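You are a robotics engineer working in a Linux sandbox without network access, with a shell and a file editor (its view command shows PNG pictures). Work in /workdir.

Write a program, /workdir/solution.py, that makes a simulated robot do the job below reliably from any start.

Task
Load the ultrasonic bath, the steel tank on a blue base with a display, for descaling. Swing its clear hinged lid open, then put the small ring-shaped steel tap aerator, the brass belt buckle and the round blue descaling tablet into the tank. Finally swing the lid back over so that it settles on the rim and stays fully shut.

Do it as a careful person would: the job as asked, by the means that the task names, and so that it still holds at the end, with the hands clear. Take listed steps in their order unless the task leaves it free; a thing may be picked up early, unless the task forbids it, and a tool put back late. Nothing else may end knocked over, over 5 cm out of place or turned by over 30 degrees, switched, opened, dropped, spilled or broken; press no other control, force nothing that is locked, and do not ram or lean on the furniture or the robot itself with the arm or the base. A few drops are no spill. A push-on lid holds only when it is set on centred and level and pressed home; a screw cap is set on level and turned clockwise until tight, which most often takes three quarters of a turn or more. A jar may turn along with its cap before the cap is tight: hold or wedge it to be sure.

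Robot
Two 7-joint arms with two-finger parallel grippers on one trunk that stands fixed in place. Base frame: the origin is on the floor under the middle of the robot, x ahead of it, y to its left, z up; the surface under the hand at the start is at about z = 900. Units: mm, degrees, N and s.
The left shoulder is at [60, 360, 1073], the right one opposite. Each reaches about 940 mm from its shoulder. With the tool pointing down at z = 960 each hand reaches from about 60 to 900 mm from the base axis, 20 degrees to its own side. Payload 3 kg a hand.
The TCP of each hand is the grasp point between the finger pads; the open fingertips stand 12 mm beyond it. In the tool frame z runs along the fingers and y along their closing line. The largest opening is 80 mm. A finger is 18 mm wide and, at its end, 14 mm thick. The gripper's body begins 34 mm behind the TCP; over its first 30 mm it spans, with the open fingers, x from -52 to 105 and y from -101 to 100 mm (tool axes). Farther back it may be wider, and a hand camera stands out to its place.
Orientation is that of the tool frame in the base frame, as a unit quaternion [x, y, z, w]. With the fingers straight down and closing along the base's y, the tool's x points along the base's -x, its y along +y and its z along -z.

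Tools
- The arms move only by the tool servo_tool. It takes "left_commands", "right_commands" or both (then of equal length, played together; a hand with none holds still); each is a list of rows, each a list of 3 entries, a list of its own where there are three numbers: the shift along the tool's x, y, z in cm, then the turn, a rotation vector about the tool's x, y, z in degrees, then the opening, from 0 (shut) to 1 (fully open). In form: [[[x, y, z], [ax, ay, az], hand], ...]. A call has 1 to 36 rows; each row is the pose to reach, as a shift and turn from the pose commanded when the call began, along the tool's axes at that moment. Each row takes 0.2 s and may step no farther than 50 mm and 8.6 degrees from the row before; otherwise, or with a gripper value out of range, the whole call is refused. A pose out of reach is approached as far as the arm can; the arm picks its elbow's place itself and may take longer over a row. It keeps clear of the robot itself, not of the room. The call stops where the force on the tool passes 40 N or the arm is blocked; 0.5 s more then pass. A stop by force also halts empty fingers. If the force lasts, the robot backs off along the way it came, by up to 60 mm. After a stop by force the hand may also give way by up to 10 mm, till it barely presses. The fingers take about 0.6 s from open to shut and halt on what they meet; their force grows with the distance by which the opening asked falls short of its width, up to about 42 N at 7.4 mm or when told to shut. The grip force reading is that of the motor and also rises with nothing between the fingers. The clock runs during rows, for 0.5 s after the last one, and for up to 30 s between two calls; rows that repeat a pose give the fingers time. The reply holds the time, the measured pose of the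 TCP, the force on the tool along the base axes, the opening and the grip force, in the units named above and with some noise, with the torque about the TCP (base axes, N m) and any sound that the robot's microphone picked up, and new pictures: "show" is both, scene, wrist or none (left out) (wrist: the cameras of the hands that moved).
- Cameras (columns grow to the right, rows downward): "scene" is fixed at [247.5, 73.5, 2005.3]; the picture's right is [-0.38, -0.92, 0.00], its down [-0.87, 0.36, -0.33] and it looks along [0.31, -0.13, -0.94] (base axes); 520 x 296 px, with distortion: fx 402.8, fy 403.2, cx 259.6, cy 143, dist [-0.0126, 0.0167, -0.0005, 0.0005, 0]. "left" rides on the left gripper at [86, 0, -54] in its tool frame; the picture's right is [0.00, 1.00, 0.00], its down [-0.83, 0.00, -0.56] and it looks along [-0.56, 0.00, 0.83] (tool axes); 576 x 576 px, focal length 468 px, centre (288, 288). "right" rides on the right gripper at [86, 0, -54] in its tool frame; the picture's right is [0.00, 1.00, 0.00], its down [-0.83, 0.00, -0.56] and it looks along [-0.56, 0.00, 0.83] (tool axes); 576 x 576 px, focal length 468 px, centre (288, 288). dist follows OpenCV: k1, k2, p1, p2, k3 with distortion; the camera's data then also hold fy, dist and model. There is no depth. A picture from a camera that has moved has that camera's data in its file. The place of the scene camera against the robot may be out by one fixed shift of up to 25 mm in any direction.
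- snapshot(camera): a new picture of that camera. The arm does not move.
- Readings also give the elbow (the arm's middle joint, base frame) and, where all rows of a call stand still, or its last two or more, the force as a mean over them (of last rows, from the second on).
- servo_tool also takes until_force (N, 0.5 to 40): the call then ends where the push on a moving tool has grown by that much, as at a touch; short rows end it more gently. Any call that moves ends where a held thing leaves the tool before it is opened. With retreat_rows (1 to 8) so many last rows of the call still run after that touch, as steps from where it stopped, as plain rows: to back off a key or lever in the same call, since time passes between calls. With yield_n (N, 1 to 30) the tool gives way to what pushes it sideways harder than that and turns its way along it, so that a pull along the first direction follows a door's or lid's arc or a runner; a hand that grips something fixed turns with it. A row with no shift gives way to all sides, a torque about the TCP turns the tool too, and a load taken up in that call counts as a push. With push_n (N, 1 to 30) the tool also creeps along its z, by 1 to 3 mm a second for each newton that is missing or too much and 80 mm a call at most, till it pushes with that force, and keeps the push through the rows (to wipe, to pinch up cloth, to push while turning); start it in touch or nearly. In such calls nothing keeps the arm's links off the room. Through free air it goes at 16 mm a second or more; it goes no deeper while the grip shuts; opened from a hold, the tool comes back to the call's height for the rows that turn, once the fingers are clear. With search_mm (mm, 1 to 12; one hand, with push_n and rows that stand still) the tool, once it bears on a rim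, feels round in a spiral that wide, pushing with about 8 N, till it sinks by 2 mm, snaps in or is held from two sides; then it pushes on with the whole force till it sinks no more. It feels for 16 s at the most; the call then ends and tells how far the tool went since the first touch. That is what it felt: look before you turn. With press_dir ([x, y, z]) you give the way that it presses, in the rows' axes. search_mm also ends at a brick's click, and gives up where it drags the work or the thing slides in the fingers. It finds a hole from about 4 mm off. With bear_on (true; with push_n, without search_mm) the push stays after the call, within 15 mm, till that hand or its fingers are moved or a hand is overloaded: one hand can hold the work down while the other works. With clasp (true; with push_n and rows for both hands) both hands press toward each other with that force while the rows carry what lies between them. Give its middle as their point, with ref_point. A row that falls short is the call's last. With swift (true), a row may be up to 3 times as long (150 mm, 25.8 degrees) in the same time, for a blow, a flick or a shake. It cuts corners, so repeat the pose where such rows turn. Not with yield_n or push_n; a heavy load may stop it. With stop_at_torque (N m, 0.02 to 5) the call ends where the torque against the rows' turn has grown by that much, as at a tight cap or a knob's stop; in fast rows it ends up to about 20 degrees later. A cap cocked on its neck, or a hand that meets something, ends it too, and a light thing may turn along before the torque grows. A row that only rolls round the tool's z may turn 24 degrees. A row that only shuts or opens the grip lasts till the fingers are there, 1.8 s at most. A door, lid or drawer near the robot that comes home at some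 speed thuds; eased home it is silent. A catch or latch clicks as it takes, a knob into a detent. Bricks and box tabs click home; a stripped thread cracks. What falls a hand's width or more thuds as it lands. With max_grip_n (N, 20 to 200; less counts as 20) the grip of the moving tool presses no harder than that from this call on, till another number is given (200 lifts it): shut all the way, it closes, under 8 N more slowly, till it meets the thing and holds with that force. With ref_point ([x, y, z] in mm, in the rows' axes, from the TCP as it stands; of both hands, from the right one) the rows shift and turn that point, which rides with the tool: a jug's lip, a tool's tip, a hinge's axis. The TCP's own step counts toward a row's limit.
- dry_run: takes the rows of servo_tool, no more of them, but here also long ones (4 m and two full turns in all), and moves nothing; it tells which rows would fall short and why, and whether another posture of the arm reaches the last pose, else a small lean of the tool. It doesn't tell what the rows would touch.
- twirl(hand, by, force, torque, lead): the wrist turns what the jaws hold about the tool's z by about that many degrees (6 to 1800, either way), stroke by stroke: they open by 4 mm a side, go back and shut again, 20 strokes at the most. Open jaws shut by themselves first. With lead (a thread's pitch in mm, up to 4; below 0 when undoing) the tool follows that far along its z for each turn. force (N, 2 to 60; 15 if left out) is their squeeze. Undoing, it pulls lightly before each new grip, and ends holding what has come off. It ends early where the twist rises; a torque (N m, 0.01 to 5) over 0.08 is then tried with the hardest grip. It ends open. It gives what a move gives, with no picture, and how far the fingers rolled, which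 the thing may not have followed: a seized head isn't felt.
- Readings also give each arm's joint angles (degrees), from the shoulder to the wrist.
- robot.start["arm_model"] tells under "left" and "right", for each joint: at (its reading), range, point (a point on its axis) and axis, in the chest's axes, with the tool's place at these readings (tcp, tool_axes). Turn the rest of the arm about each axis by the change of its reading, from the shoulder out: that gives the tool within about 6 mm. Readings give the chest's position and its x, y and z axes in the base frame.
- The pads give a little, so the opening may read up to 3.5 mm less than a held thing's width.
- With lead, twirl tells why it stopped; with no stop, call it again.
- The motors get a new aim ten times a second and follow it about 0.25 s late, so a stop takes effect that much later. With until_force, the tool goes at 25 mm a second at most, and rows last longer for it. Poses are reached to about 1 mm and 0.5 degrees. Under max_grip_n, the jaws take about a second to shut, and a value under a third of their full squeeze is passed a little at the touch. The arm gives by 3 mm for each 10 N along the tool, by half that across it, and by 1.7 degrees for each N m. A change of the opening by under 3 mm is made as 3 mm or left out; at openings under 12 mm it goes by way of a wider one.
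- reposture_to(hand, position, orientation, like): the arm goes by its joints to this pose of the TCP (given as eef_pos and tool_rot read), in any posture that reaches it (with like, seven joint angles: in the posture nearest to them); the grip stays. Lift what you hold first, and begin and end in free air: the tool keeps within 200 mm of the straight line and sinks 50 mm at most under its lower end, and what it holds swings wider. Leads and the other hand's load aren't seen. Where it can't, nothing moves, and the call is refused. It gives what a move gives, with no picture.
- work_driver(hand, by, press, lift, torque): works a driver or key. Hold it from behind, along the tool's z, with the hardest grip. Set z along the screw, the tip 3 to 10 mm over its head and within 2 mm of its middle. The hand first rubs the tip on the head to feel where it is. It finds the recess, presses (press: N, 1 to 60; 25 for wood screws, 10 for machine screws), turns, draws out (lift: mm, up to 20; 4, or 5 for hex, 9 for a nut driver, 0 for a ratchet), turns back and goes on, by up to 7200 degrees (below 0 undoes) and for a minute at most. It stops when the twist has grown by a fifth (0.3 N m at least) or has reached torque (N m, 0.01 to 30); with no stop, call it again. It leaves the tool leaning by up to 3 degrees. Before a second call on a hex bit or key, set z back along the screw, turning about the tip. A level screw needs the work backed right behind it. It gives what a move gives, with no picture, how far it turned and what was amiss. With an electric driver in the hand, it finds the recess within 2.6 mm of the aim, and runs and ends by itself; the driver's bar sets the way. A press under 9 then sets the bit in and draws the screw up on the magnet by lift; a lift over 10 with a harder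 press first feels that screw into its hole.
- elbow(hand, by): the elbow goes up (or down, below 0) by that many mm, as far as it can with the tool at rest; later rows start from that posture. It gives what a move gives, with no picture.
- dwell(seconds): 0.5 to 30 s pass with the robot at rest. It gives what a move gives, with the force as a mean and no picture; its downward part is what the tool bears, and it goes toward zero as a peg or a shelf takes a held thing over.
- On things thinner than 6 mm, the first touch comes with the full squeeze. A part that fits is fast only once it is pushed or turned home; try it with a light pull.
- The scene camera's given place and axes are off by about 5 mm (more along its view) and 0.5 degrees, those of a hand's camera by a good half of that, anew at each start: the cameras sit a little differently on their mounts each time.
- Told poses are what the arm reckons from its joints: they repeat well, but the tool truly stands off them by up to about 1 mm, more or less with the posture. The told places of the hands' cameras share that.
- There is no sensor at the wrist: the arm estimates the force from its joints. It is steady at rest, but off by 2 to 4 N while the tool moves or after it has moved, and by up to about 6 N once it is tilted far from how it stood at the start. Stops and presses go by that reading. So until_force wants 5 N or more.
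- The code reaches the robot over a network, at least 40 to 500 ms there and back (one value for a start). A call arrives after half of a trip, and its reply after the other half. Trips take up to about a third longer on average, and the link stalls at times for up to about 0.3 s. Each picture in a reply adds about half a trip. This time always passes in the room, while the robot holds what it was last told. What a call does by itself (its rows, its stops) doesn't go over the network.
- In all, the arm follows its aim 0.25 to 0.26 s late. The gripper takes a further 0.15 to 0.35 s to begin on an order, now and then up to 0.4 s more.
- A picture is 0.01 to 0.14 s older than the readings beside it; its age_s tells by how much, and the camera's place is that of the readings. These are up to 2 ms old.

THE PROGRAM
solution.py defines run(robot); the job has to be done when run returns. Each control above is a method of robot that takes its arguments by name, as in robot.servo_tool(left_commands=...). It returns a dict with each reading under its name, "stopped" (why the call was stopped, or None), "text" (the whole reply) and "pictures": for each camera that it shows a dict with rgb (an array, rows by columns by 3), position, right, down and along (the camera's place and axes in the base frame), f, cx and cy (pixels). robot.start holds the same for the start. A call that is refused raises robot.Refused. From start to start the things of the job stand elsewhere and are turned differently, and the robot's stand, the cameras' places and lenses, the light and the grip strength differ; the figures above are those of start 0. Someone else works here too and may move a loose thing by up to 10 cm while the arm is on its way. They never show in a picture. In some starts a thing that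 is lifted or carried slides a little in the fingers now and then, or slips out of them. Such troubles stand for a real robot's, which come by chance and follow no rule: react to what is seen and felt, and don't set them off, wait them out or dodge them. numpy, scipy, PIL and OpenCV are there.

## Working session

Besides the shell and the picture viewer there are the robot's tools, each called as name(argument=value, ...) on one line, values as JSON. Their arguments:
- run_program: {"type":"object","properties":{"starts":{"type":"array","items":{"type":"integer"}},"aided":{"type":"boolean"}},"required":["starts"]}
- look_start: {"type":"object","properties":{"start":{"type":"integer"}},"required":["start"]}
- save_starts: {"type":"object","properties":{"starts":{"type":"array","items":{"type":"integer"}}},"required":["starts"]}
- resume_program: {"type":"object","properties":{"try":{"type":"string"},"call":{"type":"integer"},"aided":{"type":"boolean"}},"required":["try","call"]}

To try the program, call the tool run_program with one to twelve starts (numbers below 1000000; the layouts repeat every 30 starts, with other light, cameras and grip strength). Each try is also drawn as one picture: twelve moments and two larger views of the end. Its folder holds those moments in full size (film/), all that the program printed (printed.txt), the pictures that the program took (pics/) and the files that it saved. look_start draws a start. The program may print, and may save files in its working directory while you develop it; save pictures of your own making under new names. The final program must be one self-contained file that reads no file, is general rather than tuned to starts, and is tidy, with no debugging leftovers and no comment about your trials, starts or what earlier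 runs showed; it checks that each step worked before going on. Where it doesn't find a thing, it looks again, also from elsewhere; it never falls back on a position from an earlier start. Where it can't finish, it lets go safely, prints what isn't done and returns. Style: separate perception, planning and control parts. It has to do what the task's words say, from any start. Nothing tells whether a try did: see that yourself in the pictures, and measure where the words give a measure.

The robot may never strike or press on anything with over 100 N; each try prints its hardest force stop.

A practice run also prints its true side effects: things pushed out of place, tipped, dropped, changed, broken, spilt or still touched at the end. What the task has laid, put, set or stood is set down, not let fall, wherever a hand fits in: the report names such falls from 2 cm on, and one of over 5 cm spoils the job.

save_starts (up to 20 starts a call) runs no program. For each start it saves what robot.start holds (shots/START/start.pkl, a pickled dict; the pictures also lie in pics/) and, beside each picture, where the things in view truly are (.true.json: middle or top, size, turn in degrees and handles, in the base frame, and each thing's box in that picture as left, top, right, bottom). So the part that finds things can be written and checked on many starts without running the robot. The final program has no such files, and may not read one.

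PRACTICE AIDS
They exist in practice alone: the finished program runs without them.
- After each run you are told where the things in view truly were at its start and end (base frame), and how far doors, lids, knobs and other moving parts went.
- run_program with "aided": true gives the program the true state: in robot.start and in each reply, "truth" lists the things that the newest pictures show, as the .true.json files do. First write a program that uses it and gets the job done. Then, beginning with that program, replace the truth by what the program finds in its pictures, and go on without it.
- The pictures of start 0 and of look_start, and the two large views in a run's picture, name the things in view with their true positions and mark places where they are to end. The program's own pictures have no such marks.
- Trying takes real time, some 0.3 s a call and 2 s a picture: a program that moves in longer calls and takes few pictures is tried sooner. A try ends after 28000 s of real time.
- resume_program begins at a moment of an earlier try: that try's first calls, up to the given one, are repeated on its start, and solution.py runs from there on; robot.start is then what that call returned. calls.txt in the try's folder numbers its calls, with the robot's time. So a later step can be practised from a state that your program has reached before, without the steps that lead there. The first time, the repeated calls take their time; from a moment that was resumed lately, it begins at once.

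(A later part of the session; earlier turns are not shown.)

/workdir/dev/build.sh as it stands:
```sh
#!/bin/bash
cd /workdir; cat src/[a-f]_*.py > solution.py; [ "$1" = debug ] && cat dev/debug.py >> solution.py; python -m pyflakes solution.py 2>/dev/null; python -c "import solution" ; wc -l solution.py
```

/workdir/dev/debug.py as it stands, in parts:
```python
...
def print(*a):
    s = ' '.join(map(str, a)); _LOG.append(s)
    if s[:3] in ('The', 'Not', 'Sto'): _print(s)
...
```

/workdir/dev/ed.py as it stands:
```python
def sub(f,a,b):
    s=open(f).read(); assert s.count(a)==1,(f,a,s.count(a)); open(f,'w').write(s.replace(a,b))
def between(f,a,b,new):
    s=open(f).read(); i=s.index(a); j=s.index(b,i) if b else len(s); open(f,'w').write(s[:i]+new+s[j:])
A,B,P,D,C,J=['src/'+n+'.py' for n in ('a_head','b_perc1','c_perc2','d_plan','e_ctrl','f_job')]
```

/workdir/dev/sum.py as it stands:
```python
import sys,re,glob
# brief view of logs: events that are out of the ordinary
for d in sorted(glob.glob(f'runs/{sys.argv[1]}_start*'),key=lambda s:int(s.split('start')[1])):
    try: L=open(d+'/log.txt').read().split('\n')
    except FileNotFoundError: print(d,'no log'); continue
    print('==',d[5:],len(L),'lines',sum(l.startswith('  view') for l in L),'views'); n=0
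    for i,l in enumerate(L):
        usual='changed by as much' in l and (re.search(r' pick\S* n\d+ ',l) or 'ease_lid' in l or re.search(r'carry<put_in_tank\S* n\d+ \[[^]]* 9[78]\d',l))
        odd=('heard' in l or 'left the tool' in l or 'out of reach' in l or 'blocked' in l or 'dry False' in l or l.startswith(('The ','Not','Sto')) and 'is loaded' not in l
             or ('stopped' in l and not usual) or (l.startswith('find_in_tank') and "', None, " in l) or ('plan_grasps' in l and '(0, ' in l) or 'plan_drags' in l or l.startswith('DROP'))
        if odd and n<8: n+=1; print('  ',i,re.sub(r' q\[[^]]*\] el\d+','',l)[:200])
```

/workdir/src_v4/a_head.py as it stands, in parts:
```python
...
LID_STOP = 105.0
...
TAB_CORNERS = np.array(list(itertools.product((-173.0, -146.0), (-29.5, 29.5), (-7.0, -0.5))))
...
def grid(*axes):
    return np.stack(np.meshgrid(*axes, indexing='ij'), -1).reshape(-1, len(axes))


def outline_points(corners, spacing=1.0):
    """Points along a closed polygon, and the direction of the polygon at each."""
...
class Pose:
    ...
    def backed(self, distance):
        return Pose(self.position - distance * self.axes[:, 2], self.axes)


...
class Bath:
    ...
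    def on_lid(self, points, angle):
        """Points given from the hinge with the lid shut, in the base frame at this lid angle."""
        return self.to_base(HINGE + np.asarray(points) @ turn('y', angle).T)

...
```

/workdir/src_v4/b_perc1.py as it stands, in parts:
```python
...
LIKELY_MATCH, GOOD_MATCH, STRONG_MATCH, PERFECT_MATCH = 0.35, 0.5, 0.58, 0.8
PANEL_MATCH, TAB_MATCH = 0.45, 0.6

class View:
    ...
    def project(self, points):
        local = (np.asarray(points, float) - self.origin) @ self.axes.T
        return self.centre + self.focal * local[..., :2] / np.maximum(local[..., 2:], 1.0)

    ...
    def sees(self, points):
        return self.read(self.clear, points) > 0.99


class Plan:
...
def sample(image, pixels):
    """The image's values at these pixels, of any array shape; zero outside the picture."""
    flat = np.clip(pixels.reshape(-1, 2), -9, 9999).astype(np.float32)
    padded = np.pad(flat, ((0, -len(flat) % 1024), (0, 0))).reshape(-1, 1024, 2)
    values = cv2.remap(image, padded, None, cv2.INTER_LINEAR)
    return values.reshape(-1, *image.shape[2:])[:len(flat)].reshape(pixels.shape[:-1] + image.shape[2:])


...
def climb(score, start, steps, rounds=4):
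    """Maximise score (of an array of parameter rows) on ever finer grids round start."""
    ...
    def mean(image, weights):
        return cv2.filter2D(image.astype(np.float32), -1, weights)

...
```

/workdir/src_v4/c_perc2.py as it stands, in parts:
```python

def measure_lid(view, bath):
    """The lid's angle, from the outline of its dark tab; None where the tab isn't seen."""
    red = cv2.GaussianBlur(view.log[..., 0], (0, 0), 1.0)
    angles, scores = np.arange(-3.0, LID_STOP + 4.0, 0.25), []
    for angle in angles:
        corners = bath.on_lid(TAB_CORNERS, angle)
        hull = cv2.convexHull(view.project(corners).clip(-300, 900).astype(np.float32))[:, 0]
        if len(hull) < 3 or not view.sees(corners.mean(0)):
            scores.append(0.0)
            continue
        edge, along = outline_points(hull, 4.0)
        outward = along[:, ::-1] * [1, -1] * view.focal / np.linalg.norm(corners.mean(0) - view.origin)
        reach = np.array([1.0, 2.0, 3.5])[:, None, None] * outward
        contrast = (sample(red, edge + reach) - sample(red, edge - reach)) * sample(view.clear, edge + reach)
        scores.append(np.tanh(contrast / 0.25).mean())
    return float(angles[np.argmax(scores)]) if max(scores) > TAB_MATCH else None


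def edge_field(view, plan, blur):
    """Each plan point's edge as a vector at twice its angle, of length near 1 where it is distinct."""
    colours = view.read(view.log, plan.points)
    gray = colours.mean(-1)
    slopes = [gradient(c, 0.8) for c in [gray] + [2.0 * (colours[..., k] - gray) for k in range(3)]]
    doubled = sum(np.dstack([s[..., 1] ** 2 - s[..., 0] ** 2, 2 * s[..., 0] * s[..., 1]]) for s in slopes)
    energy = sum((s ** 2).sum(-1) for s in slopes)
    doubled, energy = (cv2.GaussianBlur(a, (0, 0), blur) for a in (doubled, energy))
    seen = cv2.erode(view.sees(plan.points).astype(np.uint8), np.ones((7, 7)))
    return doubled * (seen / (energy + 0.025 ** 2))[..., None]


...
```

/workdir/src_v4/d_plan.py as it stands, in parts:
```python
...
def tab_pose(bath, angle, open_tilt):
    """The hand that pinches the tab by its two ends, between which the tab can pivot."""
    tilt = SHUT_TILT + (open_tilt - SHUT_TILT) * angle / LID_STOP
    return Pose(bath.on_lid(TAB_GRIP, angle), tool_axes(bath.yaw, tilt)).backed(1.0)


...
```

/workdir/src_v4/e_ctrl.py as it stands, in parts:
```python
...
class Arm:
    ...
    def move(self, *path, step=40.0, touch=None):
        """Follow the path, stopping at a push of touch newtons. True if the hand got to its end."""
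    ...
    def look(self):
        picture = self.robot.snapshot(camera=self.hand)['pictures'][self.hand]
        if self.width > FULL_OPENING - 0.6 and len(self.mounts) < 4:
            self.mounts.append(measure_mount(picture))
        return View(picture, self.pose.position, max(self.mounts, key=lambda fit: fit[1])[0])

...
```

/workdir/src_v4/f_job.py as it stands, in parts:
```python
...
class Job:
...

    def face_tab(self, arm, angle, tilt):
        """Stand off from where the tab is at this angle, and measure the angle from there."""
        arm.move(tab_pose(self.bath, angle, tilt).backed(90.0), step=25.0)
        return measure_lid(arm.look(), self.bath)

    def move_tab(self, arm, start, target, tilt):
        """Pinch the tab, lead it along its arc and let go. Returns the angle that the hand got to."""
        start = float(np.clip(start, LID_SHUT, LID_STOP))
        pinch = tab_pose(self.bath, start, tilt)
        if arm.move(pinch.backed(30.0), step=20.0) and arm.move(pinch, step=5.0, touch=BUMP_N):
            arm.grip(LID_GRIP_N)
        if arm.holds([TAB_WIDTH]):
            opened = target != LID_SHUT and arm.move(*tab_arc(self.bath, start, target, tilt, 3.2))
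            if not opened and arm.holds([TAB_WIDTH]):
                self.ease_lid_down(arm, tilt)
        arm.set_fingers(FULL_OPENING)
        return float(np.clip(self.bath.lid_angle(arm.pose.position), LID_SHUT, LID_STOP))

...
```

```bash
cd /workdir && python - <<'E'
import sys
sys.path.insert(0,'dev')
from ed import *
between(P,"def measure_lid(view, bath):","def edge_field(",'''def measure_lid(view, bath):
    """The lid's angle, from the outline of its dark tab; None where the tab isn't seen.

    The outline may shift a little on the lid, as the bath's place is known only so well."""
    red = cv2.GaussianBlur(view.log[..., 0], (0, 0), 1.0)

    def fit(angle, inward, aside):
        corners = bath.on_lid(TAB_CORNERS + (inward, aside, 0.0), angle)
        hull = cv2.convexHull(view.project(corners).clip(-300, 900).astype(np.float32))[:, 0]
        if len(hull) < 3 or not view.sees(corners.mean(0)):
            return 0.0
        edge, along = outline_points(hull, 4.0)
        outward = along[:, ::-1] * [1, -1] * view.focal / np.linalg.norm(corners.mean(0) - view.origin)
        reach = np.array([1.0, 2.0, 3.5])[:, None, None] * outward
        contrast = (sample(red, edge + reach) - sample(red, edge - reach)) * sample(view.clear, edge + reach)
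        return np.tanh(contrast / 0.25).mean() - 0.005 * (inward ** 2 + aside ** 2 / 4)

    def score(trials):
        return np.array([fit(*trial) for trial in trials])

    sweep = grid(np.arange(-3.0, LID_STOP + 4.0, 0.5), [0.0], [0.0])
    (angle, _, _), match = climb(score, sweep[np.argmax(score(sweep))], (1.0, 1.0, 1.5), 3)
    return float(angle) if match > TAB_MATCH else None


''')
sub(B,"PANEL_MATCH, TAB_MATCH = 0.45, 0.6","PANEL_MATCH, TAB_MATCH = 0.45, 0.7")
between(J,"    def face_tab(","    def move_tab(",'''    def face_tab(self, arm, angle, tilt):
        """Stand off from the tab's place at this angle and measure the angle; anew if the tab proves elsewhere."""
        for _ in range(2):
            arm.move(tab_pose(self.bath, angle, tilt).backed(90.0), step=25.0)
            expected, angle = angle, measure_lid(arm.look(), self.bath)
            if angle is None or abs(angle - expected) < 8.0:
                break
        return angle

''')
E
dev/build.sh debug; awk 'length>120' src/*.py
```

```text
1347 solution.py
```

run_program(starts=[181,183,192,194,197], aided=true)

```text
start 181: the program ran to its end; ended at 286 s after 118 calls; force stops 0; side effects: none; picture: runs/037_start181/film.png
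truly, at the start (base frame, mm): ultrasonic bath lid middle [745.0, 80.0, 1041.0], turned to -0.0 degrees (shut 0.0, open 105.0); tap aerator middle [466.0, 269.0, 908.0], turned -39.0 degrees; ultrasonic bath top [750.0, 80.0, 954.0], turned -90.0 degrees; brass belt buckle middle [559.0, 162.0, 904.0], turned 18.0 degrees; descaling tablet middle [339.0, -128.0, 908.0], turned 134.0 degrees; battery charger refresh button middle [575.0, -200.0, 925.0], slid to -0.0 (shut 0.0, open 3.0)
truly, at the end (base frame, mm): ultrasonic bath lid middle [743.0, 85.0, 1041.0], turned to -0.0 degrees (shut 0.0, open 105.0); ultrasonic bath top [748.0, 85.0, 954.0], turned -89.0 degrees; brass belt buckle middle [735.0, 40.0, 958.0], turned 1.0 degrees; descaling tablet middle [752.0, 119.0, 962.0], turned 137.0 degrees; wind-up torch crank middle [568.0, -558.0, 966.0], turned to 0.0 degrees (shut 0.0, open 360.0); sponge middle [550.0, 350.0, 916.0]; battery tester button middle [576.0, -334.0, 927.0], slid to -0.0 (shut 0.0, open 3.0); nail brush middle [510.0, 560.0, 917.0], turned -75.0 degrees; wind-up torch switch switch middle [609.0, -501.0, 941.0], turned to -0.0 degrees (shut 0.0, open 20.0); battery tester middle [610.0, -360.0, 919.0], turned -90.0 degrees; wind-up torch middle [601.0, -535.0, 920.0], turned -104.0 degrees; battery charger refresh button middle [575.0, -200.0, 925.0], slid to -0.0 (shut 0.0, open 3.0); yellow duster middle [387.0, 119.0, 901.0], its own corners [[256.0, 235.0, 901.0], [268.0, -4.0, 901.0], [510.0, 6.0, 901.0], [498.0, 245.0, 901.0]], 100% lying open
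truly, parts that move: ultrasonic bath lid turns from 0 (shut) to 105 (open) degrees: -0 at the start, -0 to 101.8 on the way, -0 at the end; battery charger refresh button slides from 0 (shut) to 3 (open) mm: -0 at the start, -0 to -0 on the way, -0 at the end; battery tester button slides from 0 (shut) to 3 (open) mm: -0 at the start, -0 to -0 on the way, -0 at the end; wind-up torch crank turns from 0 (shut) to 360 (open) degrees: 0 at the start, 0 to 0 on the way, 0 at the end; wind-up torch switch switch turns from 0 (shut) to 20 (open) degrees: -0 at the start, -0 to -0 on the way, -0 at the end; ultrasonic bath time button slides from 0 (shut) to 3 (open) mm: -0 at the start, -0 to -0 on the way, -0 at the end; ultrasonic bath start button slides from 0 (shut) to 3 (open) mm: -0 at the start, -0 to -0 on the way, -0 at the end; left top drawer slides from 0 (shut) to 380 (open) mm: 0 at the start, 0 to 0 on the way, 0 at the end
The bath is loaded and its lid is shut.

start 183: the program ran to its end; ended at 308 s after 142 calls; force stops 0; side effects: none; picture: runs/037_start183/film.png
truly, at the start (base frame, mm): ultrasonic bath lid middle [745.0, 80.0, 1041.0], turned to -0.0 degrees (shut 0.0, open 105.0); tap aerator middle [658.0, 240.0, 908.0], turned 88.0 degrees; ultrasonic bath top [750.0, 80.0, 954.0], turned -90.0 degrees; brass belt buckle middle [425.0, -43.0, 904.0], turned -170.0 degrees; descaling tablet middle [535.0, -108.0, 908.0], turned -120.0 degrees
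truly, at the end (base frame, mm): ultrasonic bath lid middle [742.0, 84.0, 1041.0], turned to -0.0 degrees (shut 0.0, open 105.0); tap aerator middle [721.0, 138.0, 962.0], turned 158.0 degrees; ultrasonic bath top [747.0, 84.0, 954.0], turned -89.0 degrees; brass belt buckle middle [731.0, 37.0, 958.0], turned 91.0 degrees; descaling tablet middle [753.0, 125.0, 962.0], turned -49.0 degrees; wind-up torch crank middle [567.0, -558.0, 966.0], turned to 0.0 degrees (shut 0.0, open 360.0); sponge middle [550.0, 350.0, 916.0]; battery tester button middle [576.0, -334.0, 927.0], slid to -0.0 (shut 0.0, open 3.0); wind-up torch switch switch middle [609.0, -501.0, 941.0], turned to -0.0 degrees (shut 0.0, open 20.0); battery tester middle [610.0, -360.0, 919.0], turned -90.0 degrees; wind-up torch middle [601.0, -535.0, 920.0], turned -104.0 degrees; battery charger refresh button middle [575.0, -200.0, 925.0], slid to -0.0 (shut 0.0, open 3.0); yellow duster middle [387.0, 117.0, 901.0], its own corners [[258.0, 235.0, 901.0], [268.0, -4.0, 901.0], [507.0, 5.0, 901.0], [500.0, 239.0, 901.0]], 100% lying open
truly, parts that move: ultrasonic bath lid turns from 0 (shut) to 105 (open) degrees: -0 at the start, -0 to 102.3 on the way, -0 at the end; battery charger refresh button slides from 0 (shut) to 3 (open) mm: -0 at the start, -0 to -0 on the way, -0 at the end; battery tester button slides from 0 (shut) to 3 (open) mm: -0 at the start, -0 to -0 on the way, -0 at the end; wind-up torch crank turns from 0 (shut) to 360 (open) degrees: 0 at the start, 0 to 0 on the way, 0 at the end; wind-up torch switch switch turns from 0 (shut) to 20 (open) degrees: -0 at the start, -0 to -0 on the way, -0 at the end; ultrasonic bath time button slides from 0 (shut) to 3 (open) mm: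 -0 at the start, -0 to -0 on the way, -0 at the end; ultrasonic bath start button slides from 0 (shut) to 3 (open) mm: -0 at the start, -0 to -0 on the way, -0 at the end; tea towel holder bottom arm turns from 0 (shut) to 80 (open) degrees: 8 at the start, 8 to 8 on the way, 8 at the end
The belt buckle slipped out of the fingers.
The bath is loaded and its lid is shut.

start 192: the program ran to its end; ended at 269 s after 114 calls; force stops 0; side effects: none; picture: runs/037_start192/film.png
truly, at the start (base frame, mm): ultrasonic bath lid middle [745.0, -20.0, 1041.0], turned to -0.0 degrees (shut 0.0, open 105.0); tap aerator middle [598.0, 126.0, 908.0], turned 140.0 degrees; ultrasonic bath top [750.0, -20.0, 954.0], turned -90.0 degrees; brass belt buckle middle [378.0, -148.0, 904.0], turned -151.0 degrees; descaling tablet middle [463.0, -251.0, 908.0], turned -139.0 degrees; battery charger refresh button middle [575.0, -300.0, 925.0], slid to -0.0 (shut 0.0, open 3.0)
truly, at the end (base frame, mm): ultrasonic bath lid middle [740.0, -20.0, 1041.0], turned to -0.0 degrees (shut 0.0, open 105.0); tap aerator middle [722.0, 42.0, 962.0], turned 52.0 degrees; ultrasonic bath top [745.0, -20.0, 954.0], turned -90.0 degrees; brass belt buckle middle [731.0, -59.0, 958.0], turned -90.0 degrees; descaling tablet middle [748.0, 14.0, 962.0], turned -139.0 degrees; nail brush middle [510.0, 460.0, 917.0], turned -75.0 degrees; battery tester button middle [576.0, -434.0, 927.0], slid to -0.0 (shut 0.0, open 3.0); battery charger refresh button middle [575.0, -300.0, 925.0], slid to -0.0 (shut 0.0, open 3.0); sponge middle [550.0, 250.0, 916.0]; battery tester middle [610.0, -460.0, 919.0], turned -90.0 degrees; wind-up torch crank middle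 [568.0, -658.0, 966.0], turned to 0.0 degrees (shut 0.0, open 360.0); battery charger middle [630.0, -300.0, 918.0], turned -90.0 degrees; wind-up torch switch switch middle [609.0, -601.0, 941.0], turned to -0.0 degrees (shut 0.0, open 20.0)
truly, parts that move: ultrasonic bath lid turns from 0 (shut) to 105 (open) degrees: -0 at the start, -0 to 101.5 on the way, -0 at the end; battery charger refresh button slides from 0 (shut) to 3 (open) mm: -0 at the start, -0 to -0 on the way, -0 at the end; ultrasonic bath time button slides from 0 (shut) to 3 (open) mm: -0 at the start, -0 to -0 on the way, -0 at the end; ultrasonic bath start button slides from 0 (shut) to 3 (open) mm: -0 at the start, -0 to -0 on the way, -0 at the end; crank washer crank turns from 0 (shut) to 360 (open) degrees: 0 at the start, 0 to 0 on the way, 0 at the end; battery tester button slides from 0 (shut) to 3 (open) mm: -0 at the start, -0 to -0 on the way, -0 at the end; wind-up torch crank turns from 0 (shut) to 360 (open) degrees: 0 at the start, 0 to 0 on the way, 0 at the end; wind-up torch switch switch turns from 0 (shut) to 20 (open) degrees: -0 at the start, -0 to -0 on the way, -0 at the end
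The bath is loaded and its lid is shut.

start 194: the program ran to its end; ended at 280 s after 114 calls; force stops 0; side effects: none; picture: runs/037_start194/film.png
truly, at the start (base frame, mm): ultrasonic bath lid middle [745.0, 30.0, 1041.0], turned to -0.0 degrees (shut 0.0, open 105.0); tap aerator middle [617.0, 214.0, 908.0], turned -38.0 degrees; ultrasonic bath top [750.0, 30.0, 954.0], turned -90.0 degrees; brass belt buckle middle [578.0, 63.0, 904.0], turned -86.0 degrees; descaling tablet middle [463.0, -104.0, 908.0], turned 117.0 degrees
truly, at the end (base frame, mm): ultrasonic bath lid middle [741.0, 29.0, 1041.0], turned to -0.0 degrees (shut 0.0, open 105.0); ultrasonic bath top [746.0, 29.0, 954.0], turned -90.0 degrees; brass belt buckle middle [730.0, -17.0, 958.0], turned -90.0 degrees; descaling tablet middle [749.0, 64.0, 962.0], turned 43.0 degrees; nail brush middle [510.0, 510.0, 917.0], turned -75.0 degrees; battery tester button middle [576.0, -384.0, 927.0], slid to -0.0 (shut 0.0, open 3.0); sponge middle [550.0, 300.0, 916.0]; wind-up torch crank middle [568.0, -608.0, 966.0], turned to 0.0 degrees (shut 0.0, open 360.0); battery tester middle [610.0, -410.0, 919.0], turned -90.0 degrees; battery charger refresh button middle [575.0, -250.0, 925.0], slid to -0.0 (shut 0.0, open 3.0); wind-up torch switch switch middle [609.0, -551.0, 941.0], turned to -0.0 degrees (shut 0.0, open 20.0); wind-up torch middle [601.0, -585.0, 920.0], turned -104.0 degrees; battery charger middle [630.0, -250.0, 918.0], turned -90.0 degrees
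truly, parts that move: ultrasonic bath lid turns from 0 (shut) to 105 (open) degrees: -0 at the start, -0 to 102.6 on the way, -0 at the end; battery charger refresh button slides from 0 (shut) to 3 (open) mm: -0 at the start, -0 to -0 on the way, -0 at the end; battery tester button slides from 0 (shut) to 3 (open) mm: -0 at the start, -0 to -0 on the way, -0 at the end; ultrasonic bath time button slides from 0 (shut) to 3 (open) mm: -0 at the start, -0 to -0 on the way, -0 at the end; ultrasonic bath start button slides from 0 (shut) to 3 (open) mm: -0 at the start, -0 to -0 on the way, -0 at the end; left top drawer slides from 0 (shut) to 380 (open) mm: 0 at the start, 0 to 0 on the way, 0 at the end; crank washer crank turns from 0 (shut) to 360 (open) degrees: 0 at the start, 0 to 0 on the way, 0 at the end; wind-up torch crank turns from 0 (shut) to 360 (open) degrees: 0 at the start, 0 to 0 on the way, 0 at the end
The bath is loaded and its lid is shut.

start 197: the program ran to its end; ended at 285 s after 120 calls; force stops 0; side effects: none; picture: runs/037_start197/film.png
truly, at the start (base frame, mm): ultrasonic bath lid middle [745.0, 30.0, 1041.0], turned to -0.0 degrees (shut 0.0, open 105.0); tap aerator middle [412.0, 220.0, 908.0], turned 38.0 degrees; ultrasonic bath top [750.0, 30.0, 954.0], turned -90.0 degrees; brass belt buckle middle [575.0, 177.0, 904.0], turned 81.0 degrees; descaling tablet middle [393.0, -181.0, 908.0], turned -154.0 degrees
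truly, at the end (base frame, mm): ultrasonic bath lid middle [744.0, 27.0, 1041.0], turned to -0.0 degrees (shut 0.0, open 105.0); brass belt buckle middle [730.0, -20.0, 958.0], turned 89.0 degrees; descaling tablet middle [753.0, 62.0, 962.0], turned -154.0 degrees; nail brush middle [510.0, 510.0, 917.0], turned -75.0 degrees; battery tester button middle [576.0, -384.0, 927.0], slid to -0.0 (shut 0.0, open 3.0); sponge middle [550.0, 300.0, 916.0]; wind-up torch crank middle [567.0, -608.0, 966.0], turned to 0.0 degrees (shut 0.0, open 360.0); battery tester middle [610.0, -410.0, 919.0], turned -90.0 degrees; battery charger refresh button middle [575.0, -250.0, 925.0], slid to -0.0 (shut 0.0, open 3.0); wind-up torch switch switch middle [609.0, -551.0, 941.0], turned to -0.0 degrees (shut 0.0, open 20.0); wind-up torch middle [601.0, -585.0, 920.0], turned -104.0 degrees; battery charger middle [630.0, -250.0, 918.0], turned -90.0 degrees
truly, parts that move: ultrasonic bath lid turns from 0 (shut) to 105 (open) degrees: -0 at the start, -0 to 100.8 on the way, -0 at the end; battery charger refresh button slides from 0 (shut) to 3 (open) mm: -0 at the start, -0 to -0 on the way, -0 at the end; battery tester button slides from 0 (shut) to 3 (open) mm: -0 at the start, -0 to -0 on the way, -0 at the end; ultrasonic bath time button slides from 0 (shut) to 3 (open) mm: -0 at the start, -0 to -0 on the way, -0 at the end; ultrasonic bath start button slides from 0 (shut) to 3 (open) mm: -0 at the start, -0 to -0 on the way, -0 at the end; left top drawer slides from 0 (shut) to 380 (open) mm: 0 at the start, 0 to 0 on the way, 0 at the end; crank washer crank turns from 0 (shut) to 360 (open) degrees: 0 at the start, 0 to 0 on the way, 0 at the end; wind-up torch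 crank turns from 0 (shut) to 360 (open) degrees: 0 at the start, 0 to 0 on the way, 0 at the end
The bath is loaded and its lid is shut.
```

```bash
cd /workdir && dev/build.sh && python dev/sum.py 037; for f in runs/037*/log.txt; do grep measure_lid $f | sed 's/measure_lid//' | tr '\n' ' '; echo; done
```

```text
1285 solution.py
== 037_start181 157 lines 26 views
== 037_start183 186 lines 30 views
   83   t142 l carry<put_in_tank<load n21 [ 567.5   64.5 1132.8] [-9. -0.  0.] F[-0.8, 0.1, -0.9] w6.5 ['heard: thud', 'stopped in row 19 (left hand): the held thing left the tool; the commanded pose is now
   85 The belt buckle slipped out of the fingers.
   176   t291 l ease_lid_down<move_tab<swing_lid n5 [ 663.7   82.1 1056.6] [ 1. 65. -0.] F[2.0, -0.7, 8.2] w59.8 ['heard: thud']
== 037_start192 150 lines 24 views
   124 find_in_tank (0.4s): [('tap', None, ([727.0, 42.0, 962.0], 52.0, 0)), ('bel', '[735.3 -61.1 954. ] yaw89 0.86', ([736.0, -61.0, 958.0], -91.0, 0)), ('des', '[753.8  14.9 954. ] yaw0 0.89', ([753.0, 13
   140   t250 r ease_lid_down<move_tab<swing_lid n5 [ 660.3  -19.5 1053.8] [-0. 64.  0.] F[5.6, 2.8, 1.4] w59.9 ['heard: thud']
== 037_start194 152 lines 24 views
== 037_start197 154 lines 24 views
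 (0.2s): (0.25, -0.0)  (0.3s): (0.25, -0.0)  (0.2s): (102.25, 101.8)  (0.2s): (None, 101.8)  (0.3s): (37.25, 101.8)  (0.3s): (100.75, 101.8)  (0.3s): (102.25, 101.8)  (0.3s): (0.0, -0.0) 
 (0.1s): (0.0, -0.0)  (0.3s): (0.25, -0.0)  (0.2s): (103.0, 102.1)  (0.2s): (None, 102.3)  (0.2s): (37.0, 102.3)  (0.2s): (100.5, 102.3)  (0.2s): (102.25, 102.3)  (0.4s): (0.25, -0.0) 
 (0.1s): (0.5, -0.0)  (0.3s): (0.25, -0.0)  (0.2s): (102.25, 101.4)  (0.1s): (None, 101.5)  (0.3s): (105.0, 101.5)  (0.3s): (102.25, 101.5)  (0.3s): (0.5, -0.0) 
 (0.2s): (0.5, -0.0)  (0.3s): (0.0, -0.0)  (0.2s): (103.0, 102.4)  (0.2s): (None, 102.6)  (0.2s): (104.25, 102.6)  (0.3s): (103.75, 102.6)  (0.3s): (0.25, -0.0) 
 (0.2s): (0.0, -0.0)  (0.2s): (-0.5, -0.0)  (0.2s): (102.0, 100.6)  (0.2s): (None, 100.8)  (0.2s): (101.5, 100.8)  (0.2s): (102.25, 100.8)  (0.3s): (-0.5, -0.0) 
```

```bash
cd /workdir && dev/build.sh && cp solution.py final_v2.py && rm -rf src_v5 && cp -r src src_v5 && grep -n -i "truth\|open(\|pickle\|debug\|start [0-9]\|trial run" solution.py; awk 'length>120' solution.py; tail -12 solution.py; md5sum solution.py
```

```text
1285 solution.py
477:def lies_in_the_open(view, sighting):
491:    return sorted((s for s in match_shape(view, kind, *region) if lies_in_the_open(view, s)), key=lambda s: -s.score)

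def run(robot):
    """Do the job, leave both hands open and clear, and say how it went."""
    undone = ['open the lid', *(f'put in the {kind.name}' for kind in KINDS), 'shut the lid']
    job = Job(robot)
    try:
        job.work(undone)
    except (Failure, robot.Refused) as reason:
        print(f'Stopped: {reason}.')
    with contextlib.suppress(robot.Refused):
        job.stand_clear()
    print(f'Not done, or not seen to be: {", ".join(undone)}.' if undone else 'The bath is loaded and its lid is shut.')
2e619cc23b7a07a63187ada185a4b8c4  solution.py
```

run_program(starts=[25,26,27,28,29], aided=false)

```text
start 25: the program ran to its end; ended at 252 s after 112 calls; force stops 0; side effects: none; picture: runs/038_start25/film.png
truly, at the start (base frame, mm): ultrasonic bath lid middle [745.0, -20.0, 1041.0], turned to -0.0 degrees (shut 0.0, open 105.0); tap aerator middle [546.0, 125.0, 908.0], turned 164.0 degrees; ultrasonic bath top [750.0, -20.0, 954.0], turned -90.0 degrees; brass belt buckle middle [539.0, -205.0, 904.0], turned -16.0 degrees; descaling tablet middle [393.0, -238.0, 908.0], turned -87.0 degrees
truly, at the end (base frame, mm): ultrasonic bath lid middle [741.0, -20.0, 1041.0], turned to -0.0 degrees (shut 0.0, open 105.0); tap aerator middle [722.0, 45.0, 962.0], turned 128.0 degrees; ultrasonic bath top [746.0, -20.0, 954.0], turned -90.0 degrees; brass belt buckle middle [721.0, -67.0, 958.0], turned -92.0 degrees; descaling tablet middle [748.0, 19.0, 962.0], turned -81.0 degrees; battery tester button middle [576.0, -434.0, 927.0], slid to -0.0 (shut 0.0, open 3.0); battery charger refresh button middle [575.0, -300.0, 925.0], slid to -0.0 (shut 0.0, open 3.0); sponge middle [550.0, 250.0, 916.0]; battery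 tester middle [610.0, -460.0, 919.0], turned -90.0 degrees; wind-up torch crank middle [568.0, -658.0, 966.0], turned to 0.0 degrees (shut 0.0, open 360.0); battery charger middle [630.0, -300.0, 918.0], turned -90.0 degrees; wind-up torch switch switch middle [609.0, -601.0, 941.0], turned to -0.0 degrees (shut 0.0, open 20.0)
truly, parts that move: ultrasonic bath lid turns from 0 (shut) to 105 (open) degrees: -0 at the start, -0 to 102 on the way, -0 at the end; battery charger refresh button slides from 0 (shut) to 3 (open) mm: -0 at the start, -0 to -0 on the way, -0 at the end; ultrasonic bath time button slides from 0 (shut) to 3 (open) mm: -0 at the start, -0 to -0 on the way, -0 at the end; ultrasonic bath start button slides from 0 (shut) to 3 (open) mm: -0 at the start, -0 to -0 on the way, -0 at the end; left top drawer slides from 0 (shut) to 380 (open) mm: 0 at the start, 0 to 0 on the way, 0 at the end; tea towel holder bottom arm turns from 0 (shut) to 80 (open) degrees: 8 at the start, 8 to 8 on the way, 8 at the end; crank washer crank turns from 0 (shut) to 360 (open) degrees: 0 at the start, 0 to 0 on the way, 0 at the end; wind-up torch crank turns from 0 (shut) to 360 (open) degrees: 0 at the start, 0 to 0 on the way, 0 at the end
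The bath is loaded and its lid is shut.

start 26: the program ran to its end; ended at 275 s after 117 calls; force stops 0; side effects: none; picture: runs/038_start26/film.png
truly, at the start (base frame, mm): ultrasonic bath lid middle [745.0, 80.0, 1041.0], turned to -0.0 degrees (shut 0.0, open 105.0); tap aerator middle [542.0, 212.0, 908.0], turned -8.0 degrees; ultrasonic bath top [750.0, 80.0, 954.0], turned -90.0 degrees; brass belt buckle middle [607.0, 259.0, 904.0], turned -178.0 degrees; descaling tablet middle [355.0, -166.0, 908.0], turned 94.0 degrees; battery charger refresh button middle [575.0, -200.0, 925.0], slid to -0.0 (shut 0.0, open 3.0); battery charger middle [630.0, -200.0, 918.0], turned -90.0 degrees; battery tester button middle [576.0, -334.0, 927.0], slid to -0.0 (shut 0.0, open 3.0); ultrasonic bath start button middle [652.0, 10.0, 946.0], slid to -0.0 (shut 0.0, open 3.0)
truly, at the end (base frame, mm): ultrasonic bath lid middle [744.0, 77.0, 1041.0], turned to -0.0 degrees (shut 0.0, open 105.0); brass belt buckle middle [733.0, 30.0, 958.0], turned 88.0 degrees; wind-up torch crank middle [568.0, -558.0, 966.0], turned to 0.0 degrees (shut 0.0, open 360.0); sponge middle [550.0, 350.0, 916.0]; battery tester button middle [576.0, -334.0, 927.0], slid to -0.0 (shut 0.0, open 3.0); wind-up torch switch switch middle [609.0, -501.0, 941.0], turned to -0.0 degrees (shut 0.0, open 20.0); battery tester middle [610.0, -360.0, 919.0], turned -90.0 degrees; wind-up torch middle [601.0, -535.0, 920.0], turned -104.0 degrees; battery charger refresh button middle [575.0, -200.0, 925.0], slid to -0.0 (shut 0.0, open 3.0); yellow duster middle [387.0, 119.0, 901.0], its own corners [[256.0, 235.0, 901.0], [268.0, -4.0, 901.0], [510.0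, 6.0, 901.0], [498.0, 245.0, 901.0]], 100% lying open
truly, parts that move: ultrasonic bath lid turns from 0 (shut) to 105 (open) degrees: -0 at the start, -0 to 101.6 on the way, -0 at the end; battery charger refresh button slides from 0 (shut) to 3 (open) mm: -0 at the start, -0 to -0 on the way, -0 at the end; battery tester button slides from 0 (shut) to 3 (open) mm: -0 at the start, -0 to -0 on the way, -0 at the end; ultrasonic bath start button slides from 0 (shut) to 3 (open) mm: -0 at the start, -0 to -0 on the way, -0 at the end; wind-up torch crank turns from 0 (shut) to 360 (open) degrees: 0 at the start, 0 to 0 on the way, 0 at the end; wind-up torch switch switch turns from 0 (shut) to 20 (open) degrees: -0 at the start, -0 to -0 on the way, -0 at the end; ultrasonic bath time button slides from 0 (shut) to 3 (open) mm: -0 at the start, -0 to -0 on the way, -0 at the end; left top drawer slides from 0 (shut) to 380 (open) mm: 0 at the start, 0 to 0 on the way, 0 at the end
The bath is loaded and its lid is shut.

start 27: the program ran to its end; ended at 286 s after 120 calls; force stops 0; side effects: none; picture: runs/038_start27/film.png
truly, at the start (base frame, mm): ultrasonic bath lid middle [745.0, 80.0, 1041.0], turned to -0.0 degrees (shut 0.0, open 105.0); tap aerator middle [728.0, 233.0, 908.0], turned -39.0 degrees; ultrasonic bath top [750.0, 80.0, 954.0], turned -90.0 degrees; brass belt buckle middle [547.0, 121.0, 904.0], turned -108.0 degrees; descaling tablet middle [451.0, -273.0, 908.0], turned 100.0 degrees; battery charger refresh button middle [575.0, -200.0, 925.0], slid to -0.0 (shut 0.0, open 3.0)
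truly, at the end (base frame, mm): ultrasonic bath lid middle [744.0, 86.0, 1041.0], turned to -0.0 degrees (shut 0.0, open 105.0); tap aerator middle [720.0, 143.0, 962.0], turned 72.0 degrees; brass belt buckle middle [735.0, 41.0, 958.0], turned -89.0 degrees; descaling tablet middle [751.0, 127.0, 962.0], turned 106.0 degrees; wind-up torch crank middle [567.0, -558.0, 966.0], turned to 0.0 degrees (shut 0.0, open 360.0); sponge middle [550.0, 350.0, 916.0]; battery tester button middle [576.0, -334.0, 927.0], slid to -0.0 (shut 0.0, open 3.0); nail brush middle [510.0, 560.0, 917.0], turned -75.0 degrees; wind-up torch switch switch middle [609.0, -501.0, 941.0], turned to -0.0 degrees (shut 0.0, open 20.0); battery tester middle [610.0, -360.0, 919.0], turned -90.0 degrees; wind-up torch middle [601.0, -535.0, 920.0], turned -104.0 degrees; battery charger refresh button middle [575.0, -200.0, 925.0], slid to -0.0 (shut 0.0, open 3.0); yellow duster middle [387.0, 118.0, 901.0], its own corners [[256.0, 235.0, 901.0], [268.0, -4.0, 901.0], [510.0, 6.0, 901.0], [498.0, 245.0, 901.0]], 100% lying open
truly, parts that move: ultrasonic bath lid turns from 0 (shut) to 105 (open) degrees: -0 at the start, -0 to 101.3 on the way, -0 at the end; battery charger refresh button slides from 0 (shut) to 3 (open) mm: -0 at the start, -0 to -0 on the way, -0 at the end; battery tester button slides from 0 (shut) to 3 (open) mm: -0 at the start, -0 to -0 on the way, -0 at the end; wind-up torch crank turns from 0 (shut) to 360 (open) degrees: 0 at the start, 0 to 0 on the way, 0 at the end; wind-up torch switch switch turns from 0 (shut) to 20 (open) degrees: -0 at the start, -0 to -0 on the way, -0 at the end; ultrasonic bath start button slides from 0 (shut) to 3 (open) mm: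 -0 at the start, -0 to -0 on the way, -0 at the end; ultrasonic bath time button slides from 0 (shut) to 3 (open) mm: -0 at the start, -0 to -0 on the way, -0 at the end; left top drawer slides from 0 (shut) to 380 (open) mm: 0 at the start, 0 to 0 on the way, 0 at the end
The bath is loaded and its lid is shut.

start 28: the program ran to its end; ended at 371 s after 150 calls; force stops 0; side effects: descaling tablet was let fall 4 cm into its place; picture: runs/038_start28/film.png
truly, at the start (base frame, mm): ultrasonic bath lid middle [695.0, -20.0, 1041.0], turned to -0.0 degrees (shut 0.0, open 105.0); tap aerator middle [680.0, 138.0, 908.0], turned 69.0 degrees; ultrasonic bath top [700.0, -20.0, 954.0], turned -90.0 degrees; brass belt buckle middle [511.0, 0.0, 904.0], turned -70.0 degrees; descaling tablet middle [316.0, -242.0, 908.0], turned -91.0 degrees
truly, at the end (base frame, mm): ultrasonic bath lid middle [690.0, -18.0, 1041.0], turned to -0.0 degrees (shut 0.0, open 105.0); tap aerator middle [673.0, 36.0, 962.0], turned 156.0 degrees; ultrasonic bath top [695.0, -18.0, 954.0], turned -90.0 degrees; brass belt buckle middle [679.0, -65.0, 958.0], turned -91.0 degrees; descaling tablet middle [315.0, -199.0, 919.0], turned -179.0 degrees; nail brush middle [460.0, 460.0, 917.0], turned -75.0 degrees; battery tester button middle [526.0, -434.0, 927.0], slid to -0.0 (shut 0.0, open 3.0); battery charger refresh button middle [525.0, -300.0, 925.0], slid to -0.0 (shut 0.0, open 3.0); battery tester middle [560.0, -460.0, 919.0], turned -90.0 degrees; sponge middle [500.0, 250.0, 916.0]; battery charger middle [580.0, -300.0, 918.0], turned -90.0 degrees; wind-up torch crank middle [518.0, -658.0, 966.0], turned to 0.0 degrees (shut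 0.0, open 360.0); wind-up torch switch switch middle [559.0, -601.0, 941.0], turned to -0.0 degrees (shut 0.0, open 20.0); yellow sponge middle [640.0, 460.0, 916.0]; wind-up torch middle [551.0, -635.0, 920.0], turned -104.0 degrees
truly, parts that move: ultrasonic bath lid turns from 0 (shut) to 105 (open) degrees: -0 at the start, -0 to 101.8 on the way, -0 at the end; battery charger refresh button slides from 0 (shut) to 3 (open) mm: -0 at the start, -0 to -0 on the way, -0 at the end; ultrasonic bath start button slides from 0 (shut) to 3 (open) mm: -0 at the start, -0 to -0 on the way, -0 at the end; ultrasonic bath time button slides from 0 (shut) to 3 (open) mm: -0 at the start, -0 to -0 on the way, -0 at the end; left top drawer slides from 0 (shut) to 380 (open) mm: 0 at the start, 0 to 0 on the way, 0 at the end; crank washer crank turns from 0 (shut) to 360 (open) degrees: 0 at the start, 0 to 0 on the way, 0 at the end; wind-up torch crank turns from 0 (shut) to 360 (open) degrees: 0 at the start, 0 to 0 on the way, 0 at the end; wind-up torch switch switch turns from 0 (shut) to 20 (open) degrees: -0 at the start, -0 to -0 on the way, -0 at the end
The descaling tablet slipped out of the fingers.
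Not done, or not seen to be: put in the descaling tablet.

start 29: the program ran to its end; ended at 417 s after 179 calls; force stops 0; side effects: none; picture: runs/038_start29/film.png
truly, at the start (base frame, mm): ultrasonic bath lid middle [745.0, 80.0, 1041.0], turned to -0.0 degrees (shut 0.0, open 105.0); tap aerator middle [386.0, 275.0, 908.0], turned -50.0 degrees; ultrasonic bath top [750.0, 80.0, 954.0], turned -90.0 degrees; brass belt buckle middle [585.0, 107.0, 904.0], turned 32.0 degrees; descaling tablet middle [300.0, -194.0, 908.0], turned -48.0 degrees
truly, at the end (base frame, mm): ultrasonic bath lid middle [741.0, 82.0, 1041.0], turned to -0.0 degrees (shut 0.0, open 105.0); ultrasonic bath top [746.0, 82.0, 954.0], turned -90.0 degrees; brass belt buckle middle [730.0, 36.0, 958.0], turned 90.0 degrees; descaling tablet middle [755.0, 116.0, 962.0], turned -50.0 degrees; wind-up torch crank middle [568.0, -558.0, 966.0], turned to 0.0 degrees (shut 0.0, open 360.0); sponge middle [550.0, 350.0, 916.0]; battery tester button middle [576.0, -334.0, 927.0], slid to -0.0 (shut 0.0, open 3.0); nail brush middle [510.0, 560.0, 917.0], turned -75.0 degrees; wind-up torch switch switch middle [609.0, -501.0, 941.0], turned to -0.0 degrees (shut 0.0, open 20.0); battery tester middle [610.0, -360.0, 919.0], turned -90.0 degrees; wind-up torch middle [601.0, -535.0, 920.0], turned -104.0 degrees; battery charger refresh button middle [575.0, -200.0, 925.0], slid to -0.0 (shut 0.0, open 3.0); yellow duster middle [387.0, 119.0, 901.0], its own corners [[256.0, 235.0, 901.0], [268.0, -4.0, 901.0], [510.0, 6.0, 901.0], [498.0, 245.0, 901.0]], 100% lying open
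truly, parts that move: ultrasonic bath lid turns from 0 (shut) to 105 (open) degrees: -0 at the start, -0 to 102 on the way, -0 at the end; battery charger refresh button slides from 0 (shut) to 3 (open) mm: -0 at the start, -0 to -0 on the way, -0 at the end; battery tester button slides from 0 (shut) to 3 (open) mm: -0 at the start, -0 to -0 on the way, -0 at the end; wind-up torch crank turns from 0 (shut) to 360 (open) degrees: 0 at the start, 0 to 0 on the way, 0 at the end; wind-up torch switch switch turns from 0 (shut) to 20 (open) degrees: -0 at the start, -0 to -0 on the way, -0 at the end; ultrasonic bath time button slides from 0 (shut) to 3 (open) mm: -0 at the start, -0 to -0 on the way, -0 at the end; ultrasonic bath start button slides from 0 (shut) to 3 (open) mm: -0 at the start, -0 to -0 on the way, -0 at the end; left top drawer slides from 0 (shut) to 380 (open) mm: 0 at the start, 0 to 0 on the way, 0 at the end
The bath is loaded and its lid is shut.
```

```bash
cd /workdir && awk '{print $1":"$2":"substr($4,1,4)}' runs/038_start28/calls.txt | sed -n '88,150p' | tr '\n' ' '; echo; python - <<'E'
import glob,os,cv2,json,numpy as np
P=sorted(p for p in glob.glob('runs/038_start28/pics/*.png') if int(os.path.basename(p)[:3])>100)
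print([os.path.basename(p)[:-4] for p in P])
ims=[]
for p in P[:12]:
    im=cv2.resize(cv2.imread(p),(330,330),interpolation=cv2.INTER_AREA); cv2.putText(im,os.path.basename(p)[:-4],(5,20),0,0.6,(0,255,255),2); ims.append(im)
cv2.imwrite('view/m.jpg',np.vstack([np.hstack(ims[i:i+4]) for i in (0,4,8)]))
E
```

```text
88:235.1:serv 89:235.6:snap 90:238.4:serv 91:238.9:snap 92:241.6:serv 93:243.1:repo 94:245.7:serv 95:246.2:snap 96:248.4:serv 97:248.9:snap 98:255.2:serv 99:257.6:serv 100:258.1:snap 101:261.0:serv 102:261.5:snap 103:264.7:serv 104:265.9:repo 105:268.6:serv 106:269.0:snap 107:271.9:serv 108:272.5:snap 109:275.4:serv 110:275.9:snap 111:279.5:serv 112:280.1:snap 113:283.3:serv 114:283.9:snap 115:286.3:serv 116:288.5:serv 117:288.9:snap 118:291.9:serv 119:292.5:snap 120:295.9:serv 121:296.4:snap 122:300.0:serv 123:300.5:snap 124:304.7:serv 125:305.1:snap 126:306.9:serv 127:310.9:serv 128:315.1:serv 129:315.7:snap 130:317.3:serv 131:321.3:serv 132:323.5:serv 133:324.0:snap 134:326.6:serv 135:327.2:snap 136:330.9:serv 137:331.4:snap 138:333.7:serv 139:336.3:serv 140:338.9:serv 141:348.8:serv 142:350.9:serv 143:353.0:serv 144:355.1:serv 145:356.9:serv 146:358.9:serv 147:359.4:snap 148:363.1:serv 149:366.6:serv 150:370.6:repo 
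['106_right', '116_right', '118_right', '123_left', '125_left', '129_right', '131_right', '135_left', '138_left', '140_left', '142_left', '144_left', '148_right', '150_right', '152_right', '154_right', '157_right', '161_right', '166_right', '168_right', '170_right', '182_right']
```

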